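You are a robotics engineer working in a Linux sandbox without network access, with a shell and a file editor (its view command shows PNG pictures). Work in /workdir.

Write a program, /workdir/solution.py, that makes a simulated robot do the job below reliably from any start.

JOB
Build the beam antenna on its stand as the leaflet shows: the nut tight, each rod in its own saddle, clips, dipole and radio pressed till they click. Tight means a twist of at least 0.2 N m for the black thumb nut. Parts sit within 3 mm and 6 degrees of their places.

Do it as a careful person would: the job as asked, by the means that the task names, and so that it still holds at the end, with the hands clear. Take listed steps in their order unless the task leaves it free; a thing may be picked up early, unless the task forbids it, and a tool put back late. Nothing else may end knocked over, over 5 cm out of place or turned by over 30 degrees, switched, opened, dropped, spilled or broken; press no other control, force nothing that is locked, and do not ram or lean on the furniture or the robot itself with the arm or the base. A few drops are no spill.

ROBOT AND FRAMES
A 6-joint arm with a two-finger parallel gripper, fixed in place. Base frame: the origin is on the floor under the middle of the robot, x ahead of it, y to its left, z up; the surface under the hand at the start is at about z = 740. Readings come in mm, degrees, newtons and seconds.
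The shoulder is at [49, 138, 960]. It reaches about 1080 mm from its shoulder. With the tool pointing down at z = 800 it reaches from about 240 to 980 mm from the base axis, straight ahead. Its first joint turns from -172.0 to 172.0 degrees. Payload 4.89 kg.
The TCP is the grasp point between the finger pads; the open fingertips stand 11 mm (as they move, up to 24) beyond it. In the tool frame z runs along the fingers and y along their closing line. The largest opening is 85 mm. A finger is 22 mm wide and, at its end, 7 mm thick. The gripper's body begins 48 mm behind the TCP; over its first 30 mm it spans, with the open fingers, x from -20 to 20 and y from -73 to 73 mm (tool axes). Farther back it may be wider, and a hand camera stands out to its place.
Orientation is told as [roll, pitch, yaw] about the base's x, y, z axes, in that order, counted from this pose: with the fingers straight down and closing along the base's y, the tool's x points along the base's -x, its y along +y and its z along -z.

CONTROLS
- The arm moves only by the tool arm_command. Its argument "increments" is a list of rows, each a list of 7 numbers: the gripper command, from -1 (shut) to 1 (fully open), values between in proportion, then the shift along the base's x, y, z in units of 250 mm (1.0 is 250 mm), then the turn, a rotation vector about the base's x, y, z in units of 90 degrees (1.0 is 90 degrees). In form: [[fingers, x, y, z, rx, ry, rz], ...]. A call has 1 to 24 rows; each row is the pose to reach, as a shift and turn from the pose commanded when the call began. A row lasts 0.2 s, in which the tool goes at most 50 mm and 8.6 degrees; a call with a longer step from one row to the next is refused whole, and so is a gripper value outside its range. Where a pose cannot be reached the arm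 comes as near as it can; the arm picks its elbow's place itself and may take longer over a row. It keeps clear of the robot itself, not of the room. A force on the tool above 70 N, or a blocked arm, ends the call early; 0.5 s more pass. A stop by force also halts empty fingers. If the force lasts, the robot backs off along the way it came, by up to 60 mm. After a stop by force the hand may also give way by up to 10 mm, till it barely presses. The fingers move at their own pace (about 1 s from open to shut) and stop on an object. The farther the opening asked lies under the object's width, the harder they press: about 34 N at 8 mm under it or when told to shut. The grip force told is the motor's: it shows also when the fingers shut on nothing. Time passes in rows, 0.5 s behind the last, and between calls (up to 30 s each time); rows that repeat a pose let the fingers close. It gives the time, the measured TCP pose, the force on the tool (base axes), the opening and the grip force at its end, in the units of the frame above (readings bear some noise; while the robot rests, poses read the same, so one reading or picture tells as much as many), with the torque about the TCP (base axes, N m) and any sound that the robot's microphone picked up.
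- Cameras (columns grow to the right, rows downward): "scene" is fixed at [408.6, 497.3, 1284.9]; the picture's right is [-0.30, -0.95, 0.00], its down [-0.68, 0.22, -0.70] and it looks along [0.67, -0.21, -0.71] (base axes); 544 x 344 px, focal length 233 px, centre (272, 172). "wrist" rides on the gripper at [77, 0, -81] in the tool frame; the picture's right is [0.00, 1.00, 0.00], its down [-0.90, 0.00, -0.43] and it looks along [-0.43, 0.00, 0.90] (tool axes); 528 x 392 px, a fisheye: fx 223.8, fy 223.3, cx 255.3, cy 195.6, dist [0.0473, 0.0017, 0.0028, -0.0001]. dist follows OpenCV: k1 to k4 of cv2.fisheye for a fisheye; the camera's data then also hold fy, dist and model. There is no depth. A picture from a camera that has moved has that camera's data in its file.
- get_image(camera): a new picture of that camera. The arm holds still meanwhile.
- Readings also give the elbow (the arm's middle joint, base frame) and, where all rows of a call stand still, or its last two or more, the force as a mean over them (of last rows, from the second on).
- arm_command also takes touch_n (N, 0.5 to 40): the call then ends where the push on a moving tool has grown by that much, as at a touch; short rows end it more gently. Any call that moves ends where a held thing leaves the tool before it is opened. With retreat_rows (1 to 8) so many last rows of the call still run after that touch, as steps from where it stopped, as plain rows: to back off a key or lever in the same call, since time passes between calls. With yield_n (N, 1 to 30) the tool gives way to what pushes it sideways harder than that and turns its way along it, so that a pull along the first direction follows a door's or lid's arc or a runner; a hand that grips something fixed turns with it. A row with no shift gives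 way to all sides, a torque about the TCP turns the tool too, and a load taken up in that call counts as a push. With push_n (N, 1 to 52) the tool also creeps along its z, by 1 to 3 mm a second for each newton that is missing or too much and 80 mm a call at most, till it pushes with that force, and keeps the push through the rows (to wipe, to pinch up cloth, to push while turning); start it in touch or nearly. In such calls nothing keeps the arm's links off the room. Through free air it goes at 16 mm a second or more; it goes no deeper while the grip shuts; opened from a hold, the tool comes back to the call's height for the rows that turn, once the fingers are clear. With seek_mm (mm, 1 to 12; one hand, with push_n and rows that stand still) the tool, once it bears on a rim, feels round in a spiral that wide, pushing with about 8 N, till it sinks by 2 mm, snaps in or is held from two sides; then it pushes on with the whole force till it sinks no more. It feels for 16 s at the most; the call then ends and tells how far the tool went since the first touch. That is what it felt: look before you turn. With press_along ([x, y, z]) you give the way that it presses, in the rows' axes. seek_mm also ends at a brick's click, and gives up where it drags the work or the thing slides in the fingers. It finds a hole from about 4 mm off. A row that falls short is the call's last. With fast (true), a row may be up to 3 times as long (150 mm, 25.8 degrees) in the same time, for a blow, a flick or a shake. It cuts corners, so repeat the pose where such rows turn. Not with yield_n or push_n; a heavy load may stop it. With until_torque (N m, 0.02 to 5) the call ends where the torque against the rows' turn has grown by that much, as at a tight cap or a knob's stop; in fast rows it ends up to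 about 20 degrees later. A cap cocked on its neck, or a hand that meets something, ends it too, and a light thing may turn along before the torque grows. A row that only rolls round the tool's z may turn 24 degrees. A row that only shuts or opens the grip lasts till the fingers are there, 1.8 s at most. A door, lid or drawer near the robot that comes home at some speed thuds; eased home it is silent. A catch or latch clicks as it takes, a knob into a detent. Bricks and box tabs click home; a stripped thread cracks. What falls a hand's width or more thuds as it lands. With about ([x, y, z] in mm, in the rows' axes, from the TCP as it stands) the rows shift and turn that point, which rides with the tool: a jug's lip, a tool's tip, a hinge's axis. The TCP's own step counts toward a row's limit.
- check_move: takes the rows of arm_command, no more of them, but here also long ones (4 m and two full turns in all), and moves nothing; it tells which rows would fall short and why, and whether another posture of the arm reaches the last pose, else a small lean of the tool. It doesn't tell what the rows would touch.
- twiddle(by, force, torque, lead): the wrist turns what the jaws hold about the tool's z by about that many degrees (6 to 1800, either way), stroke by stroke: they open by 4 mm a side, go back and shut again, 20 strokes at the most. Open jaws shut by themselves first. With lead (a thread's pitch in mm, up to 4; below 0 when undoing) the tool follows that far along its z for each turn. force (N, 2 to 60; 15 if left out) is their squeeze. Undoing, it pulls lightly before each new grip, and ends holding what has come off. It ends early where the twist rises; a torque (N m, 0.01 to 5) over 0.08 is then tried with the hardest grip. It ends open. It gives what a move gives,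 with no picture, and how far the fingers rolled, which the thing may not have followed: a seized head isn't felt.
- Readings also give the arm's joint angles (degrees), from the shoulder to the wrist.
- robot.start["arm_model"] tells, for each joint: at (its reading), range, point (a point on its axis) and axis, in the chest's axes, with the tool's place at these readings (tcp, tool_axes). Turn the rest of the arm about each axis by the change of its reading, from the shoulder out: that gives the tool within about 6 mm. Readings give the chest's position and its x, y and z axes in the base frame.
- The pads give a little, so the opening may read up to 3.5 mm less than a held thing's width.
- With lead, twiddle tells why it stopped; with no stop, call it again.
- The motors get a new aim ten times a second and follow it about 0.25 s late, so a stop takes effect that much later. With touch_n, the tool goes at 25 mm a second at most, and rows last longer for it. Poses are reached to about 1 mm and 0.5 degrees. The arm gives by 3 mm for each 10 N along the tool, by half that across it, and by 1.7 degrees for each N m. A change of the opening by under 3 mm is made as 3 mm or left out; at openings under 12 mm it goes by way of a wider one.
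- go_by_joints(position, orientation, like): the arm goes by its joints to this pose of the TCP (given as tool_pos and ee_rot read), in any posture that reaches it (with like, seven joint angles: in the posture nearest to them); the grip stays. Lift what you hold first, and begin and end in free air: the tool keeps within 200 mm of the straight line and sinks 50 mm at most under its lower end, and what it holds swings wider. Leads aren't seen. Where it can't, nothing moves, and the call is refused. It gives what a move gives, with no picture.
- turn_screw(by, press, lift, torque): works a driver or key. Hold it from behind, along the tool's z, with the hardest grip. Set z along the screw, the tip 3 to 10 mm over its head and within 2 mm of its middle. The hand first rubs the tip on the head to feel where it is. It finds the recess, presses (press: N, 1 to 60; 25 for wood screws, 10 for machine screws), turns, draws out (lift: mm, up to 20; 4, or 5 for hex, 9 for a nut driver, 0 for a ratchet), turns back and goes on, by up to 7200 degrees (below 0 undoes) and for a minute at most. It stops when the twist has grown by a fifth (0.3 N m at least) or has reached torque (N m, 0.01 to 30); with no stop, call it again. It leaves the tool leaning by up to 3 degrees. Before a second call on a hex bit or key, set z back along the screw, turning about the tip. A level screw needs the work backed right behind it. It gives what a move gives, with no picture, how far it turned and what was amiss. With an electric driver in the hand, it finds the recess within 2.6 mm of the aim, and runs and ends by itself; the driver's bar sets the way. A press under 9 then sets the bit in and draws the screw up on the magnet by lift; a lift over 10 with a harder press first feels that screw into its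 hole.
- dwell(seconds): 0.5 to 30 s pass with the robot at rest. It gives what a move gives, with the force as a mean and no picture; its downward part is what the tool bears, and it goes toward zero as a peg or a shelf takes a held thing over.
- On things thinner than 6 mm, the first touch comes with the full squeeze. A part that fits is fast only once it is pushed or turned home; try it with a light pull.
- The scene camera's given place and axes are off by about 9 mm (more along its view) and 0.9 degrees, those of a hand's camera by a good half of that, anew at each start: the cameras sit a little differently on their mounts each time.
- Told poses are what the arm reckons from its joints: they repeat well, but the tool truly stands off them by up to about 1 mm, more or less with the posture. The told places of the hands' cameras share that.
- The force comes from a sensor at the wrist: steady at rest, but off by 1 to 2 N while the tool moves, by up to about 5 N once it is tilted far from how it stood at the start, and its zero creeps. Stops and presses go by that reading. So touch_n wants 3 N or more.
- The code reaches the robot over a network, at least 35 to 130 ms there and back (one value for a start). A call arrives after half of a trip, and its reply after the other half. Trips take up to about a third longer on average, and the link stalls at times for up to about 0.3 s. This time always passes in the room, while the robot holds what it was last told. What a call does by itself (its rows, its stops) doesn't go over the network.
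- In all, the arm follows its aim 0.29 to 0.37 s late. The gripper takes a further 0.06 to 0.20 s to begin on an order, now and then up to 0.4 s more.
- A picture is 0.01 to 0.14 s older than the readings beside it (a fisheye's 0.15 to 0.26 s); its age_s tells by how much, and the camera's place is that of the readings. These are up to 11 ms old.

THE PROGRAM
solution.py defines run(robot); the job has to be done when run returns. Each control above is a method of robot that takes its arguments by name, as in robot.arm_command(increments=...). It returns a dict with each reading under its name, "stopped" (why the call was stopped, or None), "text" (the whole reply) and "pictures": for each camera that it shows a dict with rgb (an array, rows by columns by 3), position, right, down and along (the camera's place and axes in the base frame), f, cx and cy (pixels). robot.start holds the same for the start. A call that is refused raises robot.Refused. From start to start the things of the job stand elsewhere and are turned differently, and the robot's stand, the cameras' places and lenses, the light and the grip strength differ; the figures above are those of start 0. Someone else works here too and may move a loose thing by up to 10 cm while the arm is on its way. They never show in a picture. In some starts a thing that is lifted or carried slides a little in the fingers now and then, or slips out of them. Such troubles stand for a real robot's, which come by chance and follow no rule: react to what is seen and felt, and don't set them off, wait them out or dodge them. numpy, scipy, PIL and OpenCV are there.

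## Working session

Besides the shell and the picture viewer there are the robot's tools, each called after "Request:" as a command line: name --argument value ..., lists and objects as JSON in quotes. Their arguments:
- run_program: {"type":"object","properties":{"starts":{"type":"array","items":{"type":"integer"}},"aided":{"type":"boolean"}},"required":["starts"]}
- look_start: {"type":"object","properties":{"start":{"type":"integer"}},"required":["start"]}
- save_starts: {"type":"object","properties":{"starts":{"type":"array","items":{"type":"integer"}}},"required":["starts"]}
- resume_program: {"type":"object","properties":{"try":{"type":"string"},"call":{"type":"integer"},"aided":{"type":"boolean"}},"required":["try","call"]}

Start 0 reads:
time: 0.0
tool_pos: [572.7, 176.4, 1094.1]
ee_rot: [0.0, 0.0, 0.0]
contact_force: [0.0, 0.0, 0.0]
torque: [0.0, 0.0, 0.0]
width: 85.3
gripper_force: 0.1
joint angles: [4.7, 4.9, 0.0, 92.0, 97.0, 90.0, 4.7]
elbow: [96.0, 10.0, 1383.1]
chest position: [-0.0, -0.0, 960.1]
chest axes: [[1.0, 0.0, 0.0], [0.0, 1.0, 0.0], [0.0, 0.0, 1.0]]
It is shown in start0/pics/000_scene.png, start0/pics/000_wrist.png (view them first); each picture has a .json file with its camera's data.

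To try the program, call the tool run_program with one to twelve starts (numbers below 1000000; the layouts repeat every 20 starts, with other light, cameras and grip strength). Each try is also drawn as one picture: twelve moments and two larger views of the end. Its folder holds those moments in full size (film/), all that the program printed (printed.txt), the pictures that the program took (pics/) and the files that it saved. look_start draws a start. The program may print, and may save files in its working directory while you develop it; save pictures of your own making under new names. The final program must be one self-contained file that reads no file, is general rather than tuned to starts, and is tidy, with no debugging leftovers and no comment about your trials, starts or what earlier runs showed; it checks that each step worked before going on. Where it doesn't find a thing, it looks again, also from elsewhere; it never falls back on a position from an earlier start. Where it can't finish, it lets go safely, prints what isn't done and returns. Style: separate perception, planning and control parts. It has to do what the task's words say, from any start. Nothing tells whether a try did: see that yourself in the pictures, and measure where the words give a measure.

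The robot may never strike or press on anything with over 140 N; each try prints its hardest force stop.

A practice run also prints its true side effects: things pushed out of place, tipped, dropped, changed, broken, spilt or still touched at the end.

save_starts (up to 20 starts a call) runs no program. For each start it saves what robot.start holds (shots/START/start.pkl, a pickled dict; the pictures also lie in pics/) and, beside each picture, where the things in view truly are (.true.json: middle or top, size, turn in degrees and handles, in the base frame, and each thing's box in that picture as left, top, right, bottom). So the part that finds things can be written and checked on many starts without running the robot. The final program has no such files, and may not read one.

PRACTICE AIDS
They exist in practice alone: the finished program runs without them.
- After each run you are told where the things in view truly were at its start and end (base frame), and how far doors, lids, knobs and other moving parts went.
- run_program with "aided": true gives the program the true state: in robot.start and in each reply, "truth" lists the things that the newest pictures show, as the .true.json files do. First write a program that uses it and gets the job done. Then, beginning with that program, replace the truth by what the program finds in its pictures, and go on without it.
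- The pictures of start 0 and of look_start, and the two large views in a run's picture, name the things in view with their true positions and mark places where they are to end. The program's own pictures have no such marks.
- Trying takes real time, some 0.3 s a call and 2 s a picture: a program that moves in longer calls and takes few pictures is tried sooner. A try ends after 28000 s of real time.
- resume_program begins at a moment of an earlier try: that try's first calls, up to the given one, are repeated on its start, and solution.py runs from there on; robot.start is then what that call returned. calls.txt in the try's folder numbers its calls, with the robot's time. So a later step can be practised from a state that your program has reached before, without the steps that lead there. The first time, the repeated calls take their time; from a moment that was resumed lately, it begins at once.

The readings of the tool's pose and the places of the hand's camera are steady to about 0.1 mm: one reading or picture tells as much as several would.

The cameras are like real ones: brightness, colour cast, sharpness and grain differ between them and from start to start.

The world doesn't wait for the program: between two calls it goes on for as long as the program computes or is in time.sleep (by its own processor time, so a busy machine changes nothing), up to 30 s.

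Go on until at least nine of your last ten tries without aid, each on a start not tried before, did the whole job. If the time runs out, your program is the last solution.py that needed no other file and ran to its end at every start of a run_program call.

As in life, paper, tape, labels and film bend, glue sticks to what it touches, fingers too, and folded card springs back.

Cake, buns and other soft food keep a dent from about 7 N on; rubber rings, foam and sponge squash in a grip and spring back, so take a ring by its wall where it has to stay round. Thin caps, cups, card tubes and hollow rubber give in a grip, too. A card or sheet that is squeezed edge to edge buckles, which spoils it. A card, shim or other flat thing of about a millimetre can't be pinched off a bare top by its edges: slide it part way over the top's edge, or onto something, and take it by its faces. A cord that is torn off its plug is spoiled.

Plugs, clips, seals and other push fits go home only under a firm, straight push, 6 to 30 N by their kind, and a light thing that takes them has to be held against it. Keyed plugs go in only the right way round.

```bash
cd /workdir; ls -laR . | head -50; cat start0/pics/*.json; nproc; free -g; python3 -c "import cv2, scipy, numpy; print(cv2.__version__, scipy.__version__, numpy.__version__)"; pip list 2>/dev/null
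```

```text
.:
total 16
drwxr-xr-x  4 agent agent 4096 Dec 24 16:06 .
drwxr-xr-x 22 root  root  4096 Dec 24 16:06 ..
drwxr-xr-x  2 agent agent 4096 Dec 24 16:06 pics
drwxr-xr-x  3 agent agent 4096 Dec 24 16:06 start0

./pics:
total 8
drwxr-xr-x 2 agent agent 4096 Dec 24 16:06 .
drwxr-xr-x 4 agent agent 4096 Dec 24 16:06 ..

./start0:
total 12
drwxr-xr-x 3 agent agent 4096 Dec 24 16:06 .
drwxr-xr-x 4 agent agent 4096 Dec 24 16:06 ..
drwxr-xr-x 2 agent agent 4096 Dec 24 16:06 pics

./start0/pics:
total 652
drwxr-xr-x 2 agent agent   4096 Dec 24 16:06 .
drwxr-xr-x 3 agent agent   4096 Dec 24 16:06 ..
-rw-r--r-- 1 agent agent    197 Jan  1  1970 000_scene.json
-rw-r--r-- 1 agent agent 315333 Jan  1  1970 000_scene.png
-rw-r--r-- 1 agent agent    268 Jan  1  1970 000_wrist.json
-rw-r--r-- 1 agent agent 334608 Jan  1  1970 000_wrist.png
{"position": [408.6, 497.3, 1284.9], "right": [-0.3041, -0.9526, 0.0], "down": [-0.6758, 0.2157, -0.7048], "along": [0.6714, -0.2143, -0.7094], "f": 233.0, "cx": 272.0, "cy": 172.0, "age_s": 0.128}{"position": [496.3, 176.3, 1176.1], "right": [-0.0015, 1.0, 0.0004], "down": [0.9033, 0.0012, 0.4291], "along": [0.4291, 0.001, -0.9033], "f": 223.8, "cx": 255.3, "cy": 195.6, "fy": 223.3, "dist": [0.0473, 0.0017, 0.0028, -0.0001], "model": "fisheye", "age_s": 0.201}2
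               total        used        free      shared  buff/cache   available
Mem:               3           0           3           0           0           3
Swap:              0           0           0
4.12.0 1.16.1 2.3.5
```

View /workdir/start0/pics/000_scene.png

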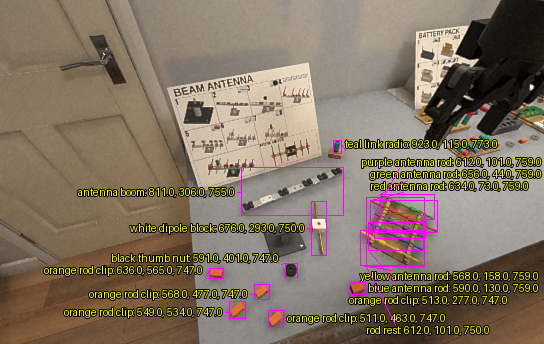

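View /workdir/start0/pics/000_wrist.png

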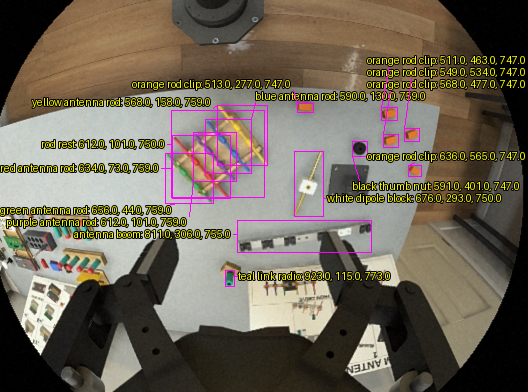

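Request:
save_starts --starts '[0,1,2,3,4,5,6,7,8,9,10,11,12,13,14,15,16,17,18,19]'

```text
shots/0: start.pkl, pics/000_scene.true.json, pics/000_wrist.true.json
shots/1: start.pkl, pics/000_scene.true.json, pics/000_wrist.true.json
shots/2: start.pkl, pics/000_scene.true.json, pics/000_wrist.true.json
shots/3: start.pkl, pics/000_scene.true.json, pics/000_wrist.true.json
shots/4: start.pkl, pics/000_scene.true.json, pics/000_wrist.true.json
shots/5: start.pkl, pics/000_scene.true.json, pics/000_wrist.true.json
shots/6: start.pkl, pics/000_scene.true.json, pics/000_wrist.true.json
shots/7: start.pkl, pics/000_scene.true.json, pics/000_wrist.true.json
shots/8: start.pkl, pics/000_scene.true.json, pics/000_wrist.true.json
shots/9: start.pkl, pics/000_scene.true.json, pics/000_wrist.true.json
shots/10: start.pkl, pics/000_scene.true.json, pics/000_wrist.true.json
shots/11: start.pkl, pics/000_scene.true.json, pics/000_wrist.true.json
shots/12: start.pkl, pics/000_scene.true.json, pics/000_wrist.true.json
shots/13: start.pkl, pics/000_scene.true.json, pics/000_wrist.true.json
shots/14: start.pkl, pics/000_scene.true.json, pics/000_wrist.true.json
shots/15: start.pkl, pics/000_scene.true.json, pics/000_wrist.true.json
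shots/16: start.pkl, pics/000_scene.true.json, pics/000_wrist.true.json
shots/17: start.pkl, pics/000_scene.true.json, pics/000_wrist.true.json
shots/18: start.pkl, pics/000_scene.true.json, pics/000_wrist.true.json
shots/19: start.pkl, pics/000_scene.true.json, pics/000_wrist.true.json
```

Request:
look_start --start 1

```text
time: 0.0
tool_pos: [444.9, -188.1, 1033.6]
ee_rot: [-0.1, -0.1, 0.0]
contact_force: [0.0, 0.0, 0.0]
torque: [0.0, 0.0, 0.0]
width: 85.0
gripper_force: 0.1
joint angles: [-44.3, -9.7, 0.0, 115.0, 105.4, 90.0, -44.3]
elbow: [13.9, 54.9, 1378.9]
chest position: [-0.0, 0.1, 960.0]
chest axes: [[1.0, 0.0004, 0.0], [-0.0004, 1.0, 0.0], [0.0, 0.0, 1.0]]
pictures: runs/002_start1/pics/000_scene.png, runs/002_start1/pics/000_wrist.png
```

```bash
cd /workdir; ls shots/0 shots/0/pics; cat shots/0/pics/000_scene.true.json; echo; python3 -c "
import pickle
d=pickle.load(open('shots/0/start.pkl','rb'))
for k,v in d.items():
    if k=='pictures':
        for c,p in v.items(): print(c,{a:(b if a!='rgb' else b.shape) for a,b in p.items()})
    else: print(k,repr(v))
"
```

```text
shots/0:
pics
start.pkl

shots/0/pics:
000_scene.json
000_scene.png
000_scene.true.json
000_wrist.json
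000_wrist.png
000_wrist.true.json
{"time_s": 0.0, "things": [{"name": "antenna boom", "centre": [811.0, 306.0, 755.0], "size": [336.0, 20.0, 29.0], "yaw": -81.0, "tilt": 0, "foot_top_z": [740.0, 769.0], "box": [241, 167, 343, 215]}, {"name": "red antenna rod", "centre": [634.0, 73.0, 759.0], "size": [12.0, 12.0, 168.0], "yaw": -52.0, "tilt": 90, "foot_top_z": [752.0, 766.0], "box": [370, 200, 437, 232]}, {"name": "yellow antenna rod", "centre": [568.0, 158.0, 759.0], "size": [12.0, 12.0, 146.0], "yaw": -52.0, "tilt": 90, "foot_top_z": [752.0, 766.0], "box": [360, 230, 424, 265]}, {"name": "green antenna rod", "centre": [656.0, 44.0, 759.0], "size": [12.0, 12.0, 138.0], "yaw": -52.0, "tilt": 90, "foot_top_z": [752.0, 766.0], "box": [380, 194, 434, 219]}, {"name": "blue antenna rod", "centre": [590.0, 130.0, 759.0], "size": [12.0, 12.0, 130.0], "yaw": -52.0, "tilt": 90, "foot_top_z": [752.0, 766.0], "box": [368, 222, 423, 250]}, {"name": "purple antenna rod", "centre": [612.0, 101.0, 759.0], "size": [12.0, 12.0, 122.0], "yaw": -52.0, "tilt": 90, "foot_top_z": [752.0, 766.0], "box": [374, 213, 425, 238]}, {"name": "black thumb nut", "centre": [591.0, 401.0, 747.0], "size": [28.0, 28.0, 14.0], "yaw": -23.0, "tilt": 0, "foot_top_z": [740.0, 754.0], "box": [285, 263, 297, 277]}, {"name": "orange rod clip", "centre": [636.0, 565.0, 747.0], "size": [28.0, 16.0, 13.0], "yaw": -112.0, "tilt": 0, "foot_top_z": [740.0, 753.0], "box": [209, 268, 223, 278]}, {"name": "orange rod clip", "centre": [568.0, 477.0, 747.0], "size": [28.0, 16.0, 13.0], "yaw": -70.0, "tilt": 0, "foot_top_z": [740.0, 753.0], "box": [254, 284, 269, 299]}, {"name": "orange rod clip", "centre": [549.0, 534.0, 747.0], "size": [28.0, 16.0, 13.0], "yaw": -68.0, "tilt": 0, "foot_top_z": [740.0, 753.0], "box": [229, 301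, 245, 318]}, {"name": "orange rod clip", "centre": [511.0, 463.0, 747.0], "size": [28.0, 16.0, 13.0], "yaw": -73.0, "tilt": 0, "foot_top_z": [740.0, 753.0], "box": [268, 310, 283, 327]}, {"name": "orange rod clip", "centre": [513.0, 277.0, 747.0], "size": [28.0, 16.0, 13.0], "yaw": -92.0, "tilt": 0, "foot_top_z": [740.0, 753.0], "box": [349, 282, 365, 294]}, {"name": "white dipole block", "centre": [676.0, 293.0, 750.0], "size": [34.0, 156.0, 20.0], "yaw": 73.0, "tilt": 0, "foot_top_z": [740.0, 760.0], "box": [311, 201, 326, 255]}, {"name": "teal link radio", "centre": [923.0, 115.0, 773.0], "size": [20.0, 20.0, 51.0], "yaw": -123.0, "tilt": 0, "foot_top_z": [748.0, 799.0], "box": [333, 140, 341, 153]}, {"name": "rod rest", "centre": [612.0, 101.0, 750.0], "size": [170.0, 100.0, 21.0], "yaw": -52.0, "tilt": 0, "foot_top_z": [740.0, 761.0], "box": [366, 197, 424, 266]}]}
stopped None
text 'time: 0.0\ntool_pos: [572.7, 176.4, 1094.1]\nee_rot: [0.0, 0.0, 0.0]\ncontact_force: [0.0, 0.0, 0.0]\ntorque: [0.0, 0.0, 0.0]\nwidth: 85.3\ngripper_force: 0.1\njoint angles: [4.7, 4.9, 0.0, 92.0, 97.0, 90.0, 4.7]\nelbow: [96.0, 10.0, 1383.1]\nchest position: [-0.0, -0.0, 960.1]\nchest axes: [[1.0, 0.0, 0.0], [0.0, 1.0, 0.0], [0.0, 0.0, 1.0]]'
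time 0.0
tool_pos [572.7, 176.4, 1094.1]
ee_rot [0.0, 0.0, 0.0]
contact_force [0.0, 0.0, 0.0]
torque [0.0, 0.0, 0.0]
width 85.3
gripper_force 0.1
joint angles [4.7, 4.9, 0.0, 92.0, 97.0, 90.0, 4.7]
elbow [96.0, 10.0, 1383.1]
chest position [-0.0, -0.0, 960.1]
chest axes [[1.0, 0.0, 0.0], [0.0, 1.0, 0.0], [0.0, 0.0, 1.0]]
scene {'position': array([ 408.6,  497.3, 1284.9]), 'right': array([-0.3041, -0.9526,  0.    ]), 'down': array([-0.6758,  0.2157, -0.7048]), 'along': array([ 0.6714, -0.2143, -0.7094]), 'f': 233.0, 'cx': 272.0, 'cy': 172.0, 'age_s': 0.128, 'rgb': (344, 544, 3)}
wrist {'position': array([ 496.3,  176.3, 1176.1]), 'right': array([-1.5e-03,  1.0e+00,  4.0e-04]), 'down': array([0.9033, 0.0012, 0.4291]), 'along': array([ 0.4291,  0.001 , -0.9033]), 'f': 223.8, 'cx': 255.3, 'cy': 195.6, 'fy': 223.3, 'dist': array([ 0.0473,  0.0017,  0.0028, -0.0001]), 'model': 'fisheye', 'age_s': 0.201, 'rgb': (392, 528, 3)}
arm_model {'at': [4.7, 4.91, 0.0, 92.04, 96.96, 90.03, 4.65], 'range': [[-170.0, 170.0], [-95.0, 112.0], [0.0, 0.0], [2.0, 164.0], [-66.0, 273.0], [-170.0, 170.0], [-175.0, 175.0]], 'point': [[60.0, 0.0, 0.0], [48.7, 137.5, 0.0], [48.7, 137.5, 0.0], [95.7, 10.0, 423.4], [483.5, 41.9, 376.0], [473.1, 168.4, 376.0], [572.8, 176.6, 276.0]], 'axis': [[0.0, 0.0, 1.0], [-0.082, 0.9966, 0.0], [0.0, 0.0, 0.0], [-0.082, 0.9966, 0.0], [0.082, -0.9966, 0.0], [-0.9966, -0.082, -0.0002], [0.0002, -0.0005, -1.0]], 'slides': [False, False, False, False, False, False, False], 'tcp': [572.8, 176.5, 134.0], 'tool_axes': [[-1.0, -0.0009, -0.0002], [-0.0009, 1.0, -0.0005], [0.0002, -0.0005, -1.0]]}
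```

View /workdir/runs/002_start1/pics/000_scene.png

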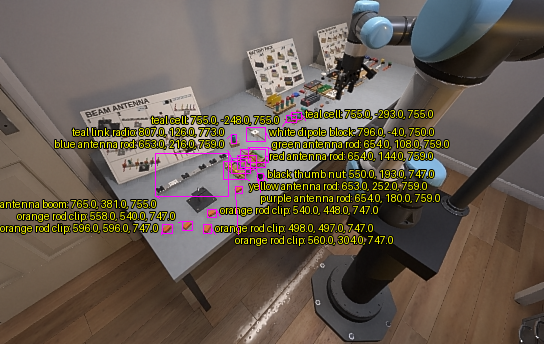

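View /workdir/runs/002_start1/pics/000_wrist.png

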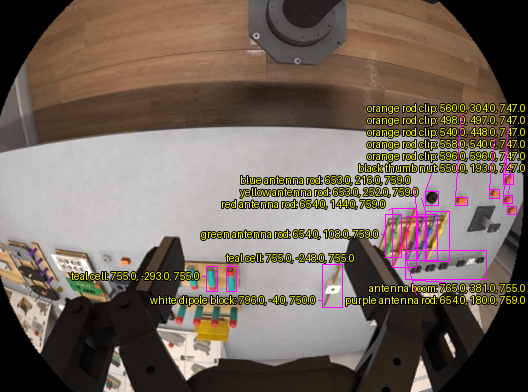

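```bash
cd /workdir; mkdir -p tmp; cat > tmp/mont.py <<'E'
import cv2, numpy as np, pickle, json
for cam in ['scene','wrist']:
  for part in range(2):
    ims=[]
    for s in range(part*10,part*10+10):
        d=pickle.load(open(f'shots/{s}/start.pkl','rb'))
        im=d[cam]['rgb'][:,:,::-1].copy()
        cv2.putText(im,str(s),(5,25),0,0.9,(0,255,255),2)
        ims.append(im)
    ims+= [ims[0]*0]*2
    cv2.imwrite(f'tmp/m_{cam}{part}.png',np.vstack([np.hstack(ims[i:i+3]) for i in range(0,12,3)]))
for s in range(20):
    d=pickle.load(open(f'shots/{s}/start.pkl','rb'))
    print(s,d['tool_pos'],d['ee_rot'],d['joint angles'],d['chest position'],d['scene']['position'],d['scene']['f'],d['scene']['rgb'].shape,d['wrist']['f'],d['wrist']['cx'],d['wrist']['cy'],d['wrist']['position']-d['tool_pos'])
    T={}
    for cam in ['scene','wrist']:
        for t in json.load(open(f'shots/{s}/pics/000_{cam}.true.json'))['things']:
            T[(t['name'],tuple(t['centre']))]=t
    for k in sorted(T): 
        t=T[k]; print('    ',t['name'],t['centre'],t['size'],t['yaw'],t['tilt'])
E
python3 tmp/mont.py
```

```text
Traceback (most recent call last):
  File "/workdir/tmp/mont.py", line 7, in <module>
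    im=d[cam]['rgb'][:,:,::-1].copy()
       ~^^^^^
KeyError: 'scene'
```

View /workdir/tmp/m_scene0.png

```text
The path /workdir/tmp/m_scene0.png does not exist. Please provide a valid path.
```

View /workdir/tmp/m_scene1.png

```text
The path /workdir/tmp/m_scene1.png does not exist. Please provide a valid path.
```

```bash
cd /workdir; sed -i "s/d\[cam\]/d['pictures'][cam]/; s/d\['scene'\]/d['pictures']['scene']/g; s/d\['wrist'\]/d['pictures']['wrist']/g" tmp/mont.py; python3 tmp/mont.py > tmp/all.txt; grep -v '^  ' tmp/all.txt; head -120 tmp/all.txt | grep -v cell
```

```text
0 [572.7, 176.4, 1094.1] [0.0, 0.0, 0.0] [4.7, 4.9, 0.0, 92.0, 97.0, 90.0, 4.7] [-0.0, -0.0, 960.1] [ 408.6  497.3 1284.9] 233.0 (344, 544, 3) 223.8 255.3 195.6 [-76.4  -0.1  82. ]
1 [444.9, -188.1, 1033.6] [-0.1, -0.1, 0.0] [-44.3, -9.7, 0.0, 115.0, 105.4, 90.0, -44.3] [-0.0, 0.1, 960.0] [  56.6  643.5 1445.2] 223.3 (344, 544, 3) 223.8 255.3 195.6 [-77.1   0.3  82.2]
2 [592.3, 46.1, 1040.3] [0.0, 0.1, 0.1] [-9.6, 5.2, 0.0, 99.7, 104.8, 90.0, -9.7] [-0.0, -0.1, 960.0] [ 223.8  640.5 1286.3] 222.7 (344, 544, 3) 223.8 255.3 195.6 [-77.1   0.   82.4]
3 [505.1, -77.8, 1052.7] [0.0, -0.2, 0.1] [-27.2, -7.0, 0.0, 109.9, 103.1, 90.0, -27.3] [-0.0, -0.0, 959.9] [  59.  -642.5 1288.9] 220.1 (344, 544, 3) 223.8 255.3 195.6 [-78.    0.1  82.1]
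4 [402.1, 427.5, 1016.4] [0.0, 0.0, 0.0] [37.2, 7.9, 0.0, 100.3, 108.3, 90.0, 37.1] [0.2, -0.1, 960.0] [ 400.6  644.1 1290.1] 269.8 (344, 544, 3) 223.8 255.3 195.6 [-76.9   0.2  82.3]
5 [315.4, 340.2, 1106.4] [0.0, 0.0, 0.0] [34.7, -11.9, 0.0, 105.9, 94.0, 90.0, 34.7] [-0.1, 0.0, 959.9] [  52.8  640.4 1286. ] 208.6 (344, 544, 3) 223.8 255.3 195.6 [-77.1   0.2  82.5]
6 [449.0, -217.3, 1010.8] [-0.1, 0.1, 0.0] [-46.7, -6.1, 0.0, 115.4, 109.4, 90.1, -46.7] [0.2, 0.2, 960.1] [  60.   644.6 1295.7] 245.6 (344, 544, 3) 223.8 255.3 195.6 [-76.7   0.   82.6]
7 [382.6, 356.4, 1066.3] [-0.1, 0.1, 0.0] [31.7, -3.0, 0.0, 104.2, 101.1, 90.1, 31.7] [0.0, -0.2, 959.9] [  60.1 -644.4 1288.5] 215.0 (344, 544, 3) 223.8 255.3 195.6 [-77.1  -0.1  82. ]
8 [610.0, -9.4, 1058.6] [0.0, 0.1, 0.1] [-15.1, 6.8, 0.0, 95.2, 101.9, 90.0, -15.2] [-0.1, -0.0, 960.0] [ 407.4 -640.7 1289. ] 232.9 (344, 544, 3) 223.8 255.3 195.6 [-75.8  -0.3  79.8]
9 [319.9, 350.6, 1031.3] [0.0, 0.0, 0.0] [35.6, -8.3, 0.0, 114.2, 105.8, 90.0, 35.6] [0.2, -0.1, 960.0] [ 225.3 -490.8 1286.9] 262.7 (344, 544, 3) 223.8 255.3 195.6 [-76.8   0.5  82.5]
10 [479.0, 288.0, 1033.3] [0.0, 0.0, 0.0] [19.2, 1.9, 0.0, 104.3, 106.2, 90.0, 19.2] [0.1, -0.1, 960.1] [ 399.8  644.2 1442.6] 254.0 (344, 544, 3) 223.8 255.3 195.6 [-77.3   0.1  82.3]
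11 [528.5, 260.5, 1034.8] [0.0, 0.0, 0.0] [14.6, 5.6, 0.0, 100.0, 105.7, 90.0, 14.5] [-0.2, -0.1, 960.1] [  59.8 -497.9 1443.8] 205.6 (344, 544, 3) 223.8 255.3 195.6 [-76.7  -0.6  82.6]
12 [579.9, 187.3, 1116.0] [0.0, 0.0, 0.0] [5.8, 6.0, 0.0, 87.6, 93.6, 90.0, 5.8] [-0.0, -0.1, 960.2] [ 229.5  643.7 1288.2] 233.7 (344, 544, 3) 223.8 255.3 195.6 [-76.8  -0.4  82.6]
13 [290.1, 451.3, 1118.9] [0.0, 0.0, 0.0] [47.6, -0.4, 0.0, 93.9, 93.6, 90.0, 47.6] [0.1, 0.0, 960.0] [  59.3 -642.1 1457.7] 218.8 (344, 544, 3) 223.8 255.3 195.6 [-76.7   0.1  82.2]
14 [455.6, -72.2, 1017.0] [-0.1, -0.1, 0.2] [-29.8, -13.1, 0.0, 120.2, 107.3, 90.1, -29.9] [-0.1, 0.0, 959.8] [ 407.1  497.1 1443.8] 204.2 (344, 544, 3) 223.8 255.3 195.6 [-77.3   0.1  82. ]
15 [372.3, 481.9, 1031.6] [0.0, 0.0, 0.1] [43.5, 10.9, 0.0, 94.5, 105.3, 90.0, 43.4] [0.1, -0.0, 960.1] [ 227.5 -640.8 1449. ] 276.9 (344, 544, 3) 223.8 255.3 195.6 [-76.7  -0.4  82.1]
16 [555.1, -77.4, 1097.2] [0.0, 0.1, 0.0] [-24.4, -0.8, 0.0, 97.5, 96.6, 90.0, -24.4] [-0.1, -0.0, 959.9] [ 227.6 -642.6 1286.9] 223.8 (344, 544, 3) 223.8 255.3 195.6 [-76.8   0.3  82.8]
17 [538.6, 154.5, 1028.9] [0.2, 0.0, 0.0] [2.3, 1.3, 0.0, 105.6, 106.9, 89.8, 2.3] [0.0, -0.3, 960.2] [ 409.1  643.3 1295.6] 204.5 (344, 544, 3) 223.8 255.3 195.6 [-76.9   0.1  82.2]
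18 [422.3, -152.4, 1075.0] [-0.1, 0.0, 0.0] [-42.8, -16.3, 0.0, 113.8, 97.5, 90.0, -42.8] [0.0, 0.2, 960.0] [ 223.2  493.4 1451.1] 206.3 (344, 544, 3) 223.8 255.3 195.6 [-77.1  -0.2  82.2]
19 [339.5, 295.1, 1029.6] [-0.1, 0.2, 0.0] [27.3, -12.8, 0.0, 117.9, 105.0, 90.0, 27.3] [-0.1, 0.1, 959.9] [ 401.8  496.2 1442. ] 260.3 (344, 544, 3) 223.8 255.3 195.6 [-77.    0.   82.7]
0 [572.7, 176.4, 1094.1] [0.0, 0.0, 0.0] [4.7, 4.9, 0.0, 92.0, 97.0, 90.0, 4.7] [-0.0, -0.0, 960.1] [ 408.6  497.3 1284.9] 233.0 (344, 544, 3) 223.8 255.3 195.6 [-76.4  -0.1  82. ]
     antenna boom [811.0, 306.0, 755.0] [336.0, 20.0, 29.0] -81.0 0
     black thumb nut [591.0, 401.0, 747.0] [28.0, 28.0, 14.0] -23.0 0
     blue antenna rod [590.0, 130.0, 759.0] [12.0, 12.0, 130.0] -52.0 90
     green antenna rod [656.0, 44.0, 759.0] [12.0, 12.0, 138.0] -52.0 90
     orange rod clip [511.0, 463.0, 747.0] [28.0, 16.0, 13.0] -73.0 0
     orange rod clip [513.0, 277.0, 747.0] [28.0, 16.0, 13.0] -92.0 0
     orange rod clip [549.0, 534.0, 747.0] [28.0, 16.0, 13.0] -68.0 0
     orange rod clip [568.0, 477.0, 747.0] [28.0, 16.0, 13.0] -70.0 0
     orange rod clip [636.0, 565.0, 747.0] [28.0, 16.0, 13.0] -112.0 0
     purple antenna rod [612.0, 101.0, 759.0] [12.0, 12.0, 122.0] -52.0 90
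     red antenna rod [634.0, 73.0, 759.0] [12.0, 12.0, 168.0] -52.0 90
     rod rest [612.0, 101.0, 750.0] [170.0, 100.0, 21.0] -52.0 0
     teal link radio [923.0, 115.0, 773.0] [20.0, 20.0, 51.0] -123.0 0
     white dipole block [676.0, 293.0, 750.0] [34.0, 156.0, 20.0] 73.0 0
     yellow antenna rod [568.0, 158.0, 759.0] [12.0, 12.0, 146.0] -52.0 90
1 [444.9, -188.1, 1033.6] [-0.1, -0.1, 0.0] [-44.3, -9.7, 0.0, 115.0, 105.4, 90.0, -44.3] [-0.0, 0.1, 960.0] [  56.6  643.5 1445.2] 223.3 (344, 544, 3) 223.8 255.3 195.6 [-77.1   0.3  82.2]
     antenna boom [765.0, 381.0, 755.0] [336.0, 20.0, 29.0] -92.0 0
     black thumb nut [550.0, 193.0, 747.0] [28.0, 28.0, 14.0] 24.0 0
     blue antenna rod [653.0, 216.0, 759.0] [12.0, 12.0, 130.0] -90.0 90
     green antenna rod [654.0, 108.0, 759.0] [12.0, 12.0, 138.0] -90.0 90
     orange rod clip [498.0, 497.0, 747.0] [28.0, 16.0, 13.0] -64.0 0
     orange rod clip [540.0, 448.0, 747.0] [28.0, 16.0, 13.0] -99.0 0
     orange rod clip [558.0, 540.0, 747.0] [28.0, 16.0, 13.0] -78.0 0
     orange rod clip [560.0, 304.0, 747.0] [28.0, 16.0, 13.0] -92.0 0
     orange rod clip [596.0, 596.0, 747.0] [28.0, 16.0, 13.0] -78.0 0
     purple antenna rod [654.0, 180.0, 759.0] [12.0, 12.0, 122.0] -90.0 90
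     red antenna rod [654.0, 144.0, 759.0] [12.0, 12.0, 168.0] -90.0 90
     teal link radio [807.0, 126.0, 773.0] [20.0, 20.0, 51.0] -111.0 0
     white dipole block [796.0, -4.0, 750.0] [34.0, 156.0, 20.0] 86.0 0
     yellow antenna rod [653.0, 252.0, 759.0] [12.0, 12.0, 146.0] -90.0 90
2 [592.3, 46.1, 1040.3] [0.0, 0.1, 0.1] [-9.6, 5.2, 0.0, 99.7, 104.8, 90.0, -9.7] [-0.0, -0.1, 960.0] [ 223.8  640.5 1286.3] 222.7 (344, 544, 3) 223.8 255.3 195.6 [-77.1   0.   82.4]
     antenna boom [843.0, 472.0, 755.0] [336.0, 20.0, 29.0] -92.0 0
     black thumb nut [722.0, 350.0, 747.0] [28.0, 28.0, 14.0] 158.0 0
     blue antenna rod [628.0, 241.0, 759.0] [12.0, 12.0, 130.0] -117.0 90
     green antenna rod [579.0, 144.0, 759.0] [12.0, 12.0, 138.0] -117.0 90
     orange rod clip [518.0, 404.0, 747.0] [28.0, 16.0, 13.0] -87.0 0
     orange rod clip [536.0, 501.0, 747.0] [28.0, 16.0, 13.0] -95.0 0
     orange rod clip [561.0, 582.0, 747.0] [28.0, 16.0, 13.0] -67.0 0
     orange rod clip [576.0, 380.0, 747.0] [28.0, 16.0, 13.0] -117.0 0
     orange rod clip [580.0, 502.0, 747.0] [28.0, 16.0, 13.0] -126.0 0
     plug stand [766.0, 154.0, 748.0] [44.0, 36.0, 17.0] -111.0 0
     purple antenna rod [612.0, 209.0, 759.0] [12.0, 12.0, 122.0] -117.0 90
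     red antenna rod [596.0, 176.0, 759.0] [12.0, 12.0, 168.0] -117.0 90
     rod rest [612.0, 208.0, 750.0] [170.0, 100.0, 21.0] -117.0 0
     teal link radio [766.0, 154.0, 773.0] [20.0, 20.0, 51.0] -111.0 0
     white dipole block [784.0, 344.0, 750.0] [34.0, 156.0, 20.0] 175.0 0
     yellow antenna rod [644.0, 273.0, 759.0] [12.0, 12.0, 146.0] -117.0 90
3 [505.1, -77.8, 1052.7] [0.0, -0.2, 0.1] [-27.2, -7.0, 0.0, 109.9, 103.1, 90.0, -27.3] [-0.0, -0.0, 959.9] [  59.  -642.5 1288.9] 220.1 (344, 544, 3) 223.8 255.3 195.6 [-78.    0.1  82.1]
     antenna boom [727.0, 304.0, 755.0] [336.0, 20.0, 29.0] -91.0 0
     black thumb nut [662.0, -179.0, 747.0] [28.0, 28.0, 14.0] -111.0 0
     blue antenna rod [610.0, 46.0, 759.0] [12.0, 12.0, 130.0] -91.0 90
     green antenna rod [609.0, -62.0, 759.0] [12.0, 12.0, 138.0] -91.0 90
     orange rod clip [475.0, 374.0, 747.0] [28.0, 16.0, 13.0] -96.0 0
     orange rod clip [521.0, 279.0, 747.0] [28.0, 16.0, 13.0] -105.0 0
     orange rod clip [536.0, 384.0, 747.0] [28.0, 16.0, 13.0] -118.0 0
     orange rod clip [538.0, 209.0, 747.0] [28.0, 16.0, 13.0] -93.0 0
     orange rod clip [565.0, 450.0, 747.0] [28.0, 16.0, 13.0] -94.0 0
     purple antenna rod [610.0, 10.0, 759.0] [12.0, 12.0, 122.0] -91.0 90
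     red antenna rod [609.0, -26.0, 759.0] [12.0, 12.0, 168.0] -91.0 90
     rod rest [610.0, 9.0, 750.0] [170.0, 100.0, 21.0] -91.0 0
     teal link radio [835.0, -15.0, 773.0] [20.0, 20.0, 51.0] -97.0 0
     white dipole block [737.0, 16.0, 750.0] [34.0, 156.0, 20.0] 174.0 0
     yellow antenna rod [610.0, 82.0, 759.0] [12.0, 12.0, 146.0] -91.0 90
4 [402.1, 427.5, 1016.4] [0.0, 0.0, 0.0] [37.2, 7.9, 0.0, 100.3, 108.3, 90.0, 37.1] [0.2, -0.1, 960.0] [ 400.6  644.1 1290.1] 269.8 (344, 544, 3) 223.8 255.3 195.6 [-76.9   0.2  82.3]
     antenna boom [841.0, 379.0, 755.0] [336.0, 20.0, 29.0] -102.0 0
     black thumb nut [707.0, 468.0, 747.0] [28.0, 28.0, 14.0] -39.0 0
     blue antenna rod [657.0, 238.0, 759.0] [12.0, 12.0, 130.0] -116.0 90
     green antenna rod [611.0, 141.0, 759.0] [12.0, 12.0, 138.0] -116.0 90
     orange rod clip [514.0, 328.0, 747.0] [28.0, 16.0, 13.0] -92.0 0
     orange rod clip [543.0, 535.0, 747.0] [28.0, 16.0, 13.0] -66.0 0
     orange rod clip [544.0, 439.0, 747.0] [28.0, 16.0, 13.0] -106.0 0
     orange rod clip [578.0, 376.0, 747.0] [28.0, 16.0, 13.0] -99.0 0
     orange rod clip [637.0, 470.0, 747.0] [28.0, 16.0, 13.0] -85.0 0
     purple antenna rod [642.0, 206.0, 759.0] [12.0, 12.0, 122.0] -116.0 90
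     red antenna rod [626.0, 173.0, 759.0] [12.0, 12.0, 168.0] -116.0 90
     rod rest [642.0, 205.0, 750.0] [170.0, 100.0, 21.0] -116.0 0
     teal link radio [910.0, 91.0, 773.0] [20.0, 20.0, 51.0] -84.0 0
     white dipole block [774.0, 36.0, 750.0] [34.0, 156.0, 20.0] 9.0 0
     yellow antenna rod [673.0, 270.0, 759.0] [12.0, 12.0, 146.0] -116.0 90
5 [315.4, 340.2, 1106.4] [0.0, 0.0, 0.0] [34.7, -11.9, 0.0, 105.9, 94.0, 90.0, 34.7] [-0.1, 0.0, 959.9] [  52.8  640.4 1286. ] 208.6 (344, 544, 3) 223.8 255.3 195.6 [-77.1   0.2  82.5]
     antenna boom [837.0, 397.0, 755.0] [336.0, 20.0, 29.0] -90.0 0
     black thumb nut [591.0, 388.0, 747.0] [28.0, 28.0, 14.0] 119.0 0
     blue antenna rod [639.0, 123.0, 759.0] [12.0, 12.0, 130.0] -116.0 90
     green antenna rod [592.0, 26.0, 759.0] [12.0, 12.0, 138.0] -116.0 90
     orange rod clip [537.0, 516.0, 747.0] [28.0, 16.0, 13.0] -67.0 0
     orange rod clip [551.0, 459.0, 747.0] [28.0, 16.0, 13.0] -114.0 0
     orange rod clip [583.0, 265.0, 747.0] [28.0, 16.0, 13.0] -123.0 0
     orange rod clip [595.0, 329.0, 747.0] [28.0, 16.0, 13.0] -102.0 0
     orange rod clip [599.0, 529.0, 747.0] [28.0, 16.0, 13.0] -79.0 0
     purple antenna rod [623.0, 91.0, 759.0] [12.0, 12.0, 122.0] -116.0 90
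     red antenna rod [608.0, 58.0, 759.0] [12.0, 12.0, 168.0] -116.0 90
     teal link radio [858.0, 59.0, 773.0] [20.0, 20.0, 51.0] -108.0 0
     white dipole block [719.0, 321.0, 750.0] [34.0, 156.0, 20.0] -25.0 0
     yellow antenna rod [654.0, 156.0, 759.0] [12.0, 12.0, 146.0] -116.0 90
6 [449.0, -217.3, 1010.8] [-0.1, 0.1, 0.0] [-46.7, -6.1, 0.0, 115.4, 109.4, 90.1, -46.7] [0.2, 0.2, 960.1] [  60.   644.6 1295.7] 245.6 (344, 544, 3) 223.8 255.3 195.6 [-76.7   0.   82.6]
     antenna boom [804.0, 423.0, 755.0] [336.0, 20.0, 29.0] -98.0 0
     black thumb nut [884.0, -38.0, 747.0] [28.0, 28.0, 14.0] -37.0 0
     blue antenna rod [668.0, 111.0, 759.0] [12.0, 12.0, 130.0] -90.0 90
     green antenna rod [669.0, 3.0, 759.0] [12.0, 12.0, 138.0] -90.0 90
     orange rod clip [641.0, 549.0, 747.0] [28.0, 16.0, 13.0] -75.0 0
     orange rod clip [651.0, 308.0, 747.0] [28.0, 16.0, 13.0] -113.0 0
     orange rod clip [654.0, 424.0, 747.0] [28.0, 16.0, 13.0] -92.0 0
     orange rod clip [672.0, 197.0, 747.0] [28.0, 16.0, 13.0] -110.0 0
     orange rod clip [675.0, 494.0, 747.0] [28.0, 16.0, 13.0] -72.0 0
     purple antenna rod [668.0, 75.0, 759.0] [12.0, 12.0, 122.0] -90.0 90
     red antenna rod [669.0, 39.0, 759.0] [12.0, 12.0, 168.0] -90.0 90
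     teal link radio [893.0, 126.0, 773.0] [20.0, 20.0, 51.0] -93.0 0
     white dipole block [821.0, 76.0, 750.0] [34.0, 156.0, 20.0] -8.0 0
     yellow antenna rod [668.0, 147.0, 759.0] [12.0, 12.0, 146.0] -90.0 90
7 [382.6, 356.4, 1066.3] [-0.1, 0.1, 0.0] [31.7, -3.0, 0.0, 104.2, 101.1, 90.1, 31.7] [0.0, -0.2, 959.9] [  60.1 -644.4 1288.5] 215.0 (344, 544, 3) 223.8 255.3 195.6 [-77.1  -0.1  82. ]
     antenna boom [867.0, 368.0, 755.0] [336.0, 20.0, 29.0] -91.0 0
     black thumb nut [747.0, 154.0, 747.0] [28.0, 28.0, 14.0] -15.0 0
     blue antenna rod [719.0, 52.0, 759.0] [12.0, 12.0, 130.0] -108.0 90
     green antenna rod [687.0, -51.0, 759.0] [12.0, 12.0, 138.0] -108.0 90
     orange rod clip [543.0, 437.0, 747.0] [28.0, 16.0, 13.0] -65.0 0
     orange rod clip [579.0, 367.0, 747.0] [28.0, 16.0, 13.0] -105.0 0
     orange rod clip [592.0, 317.0, 747.0] [28.0, 16.0, 13.0] -71.0 0
```

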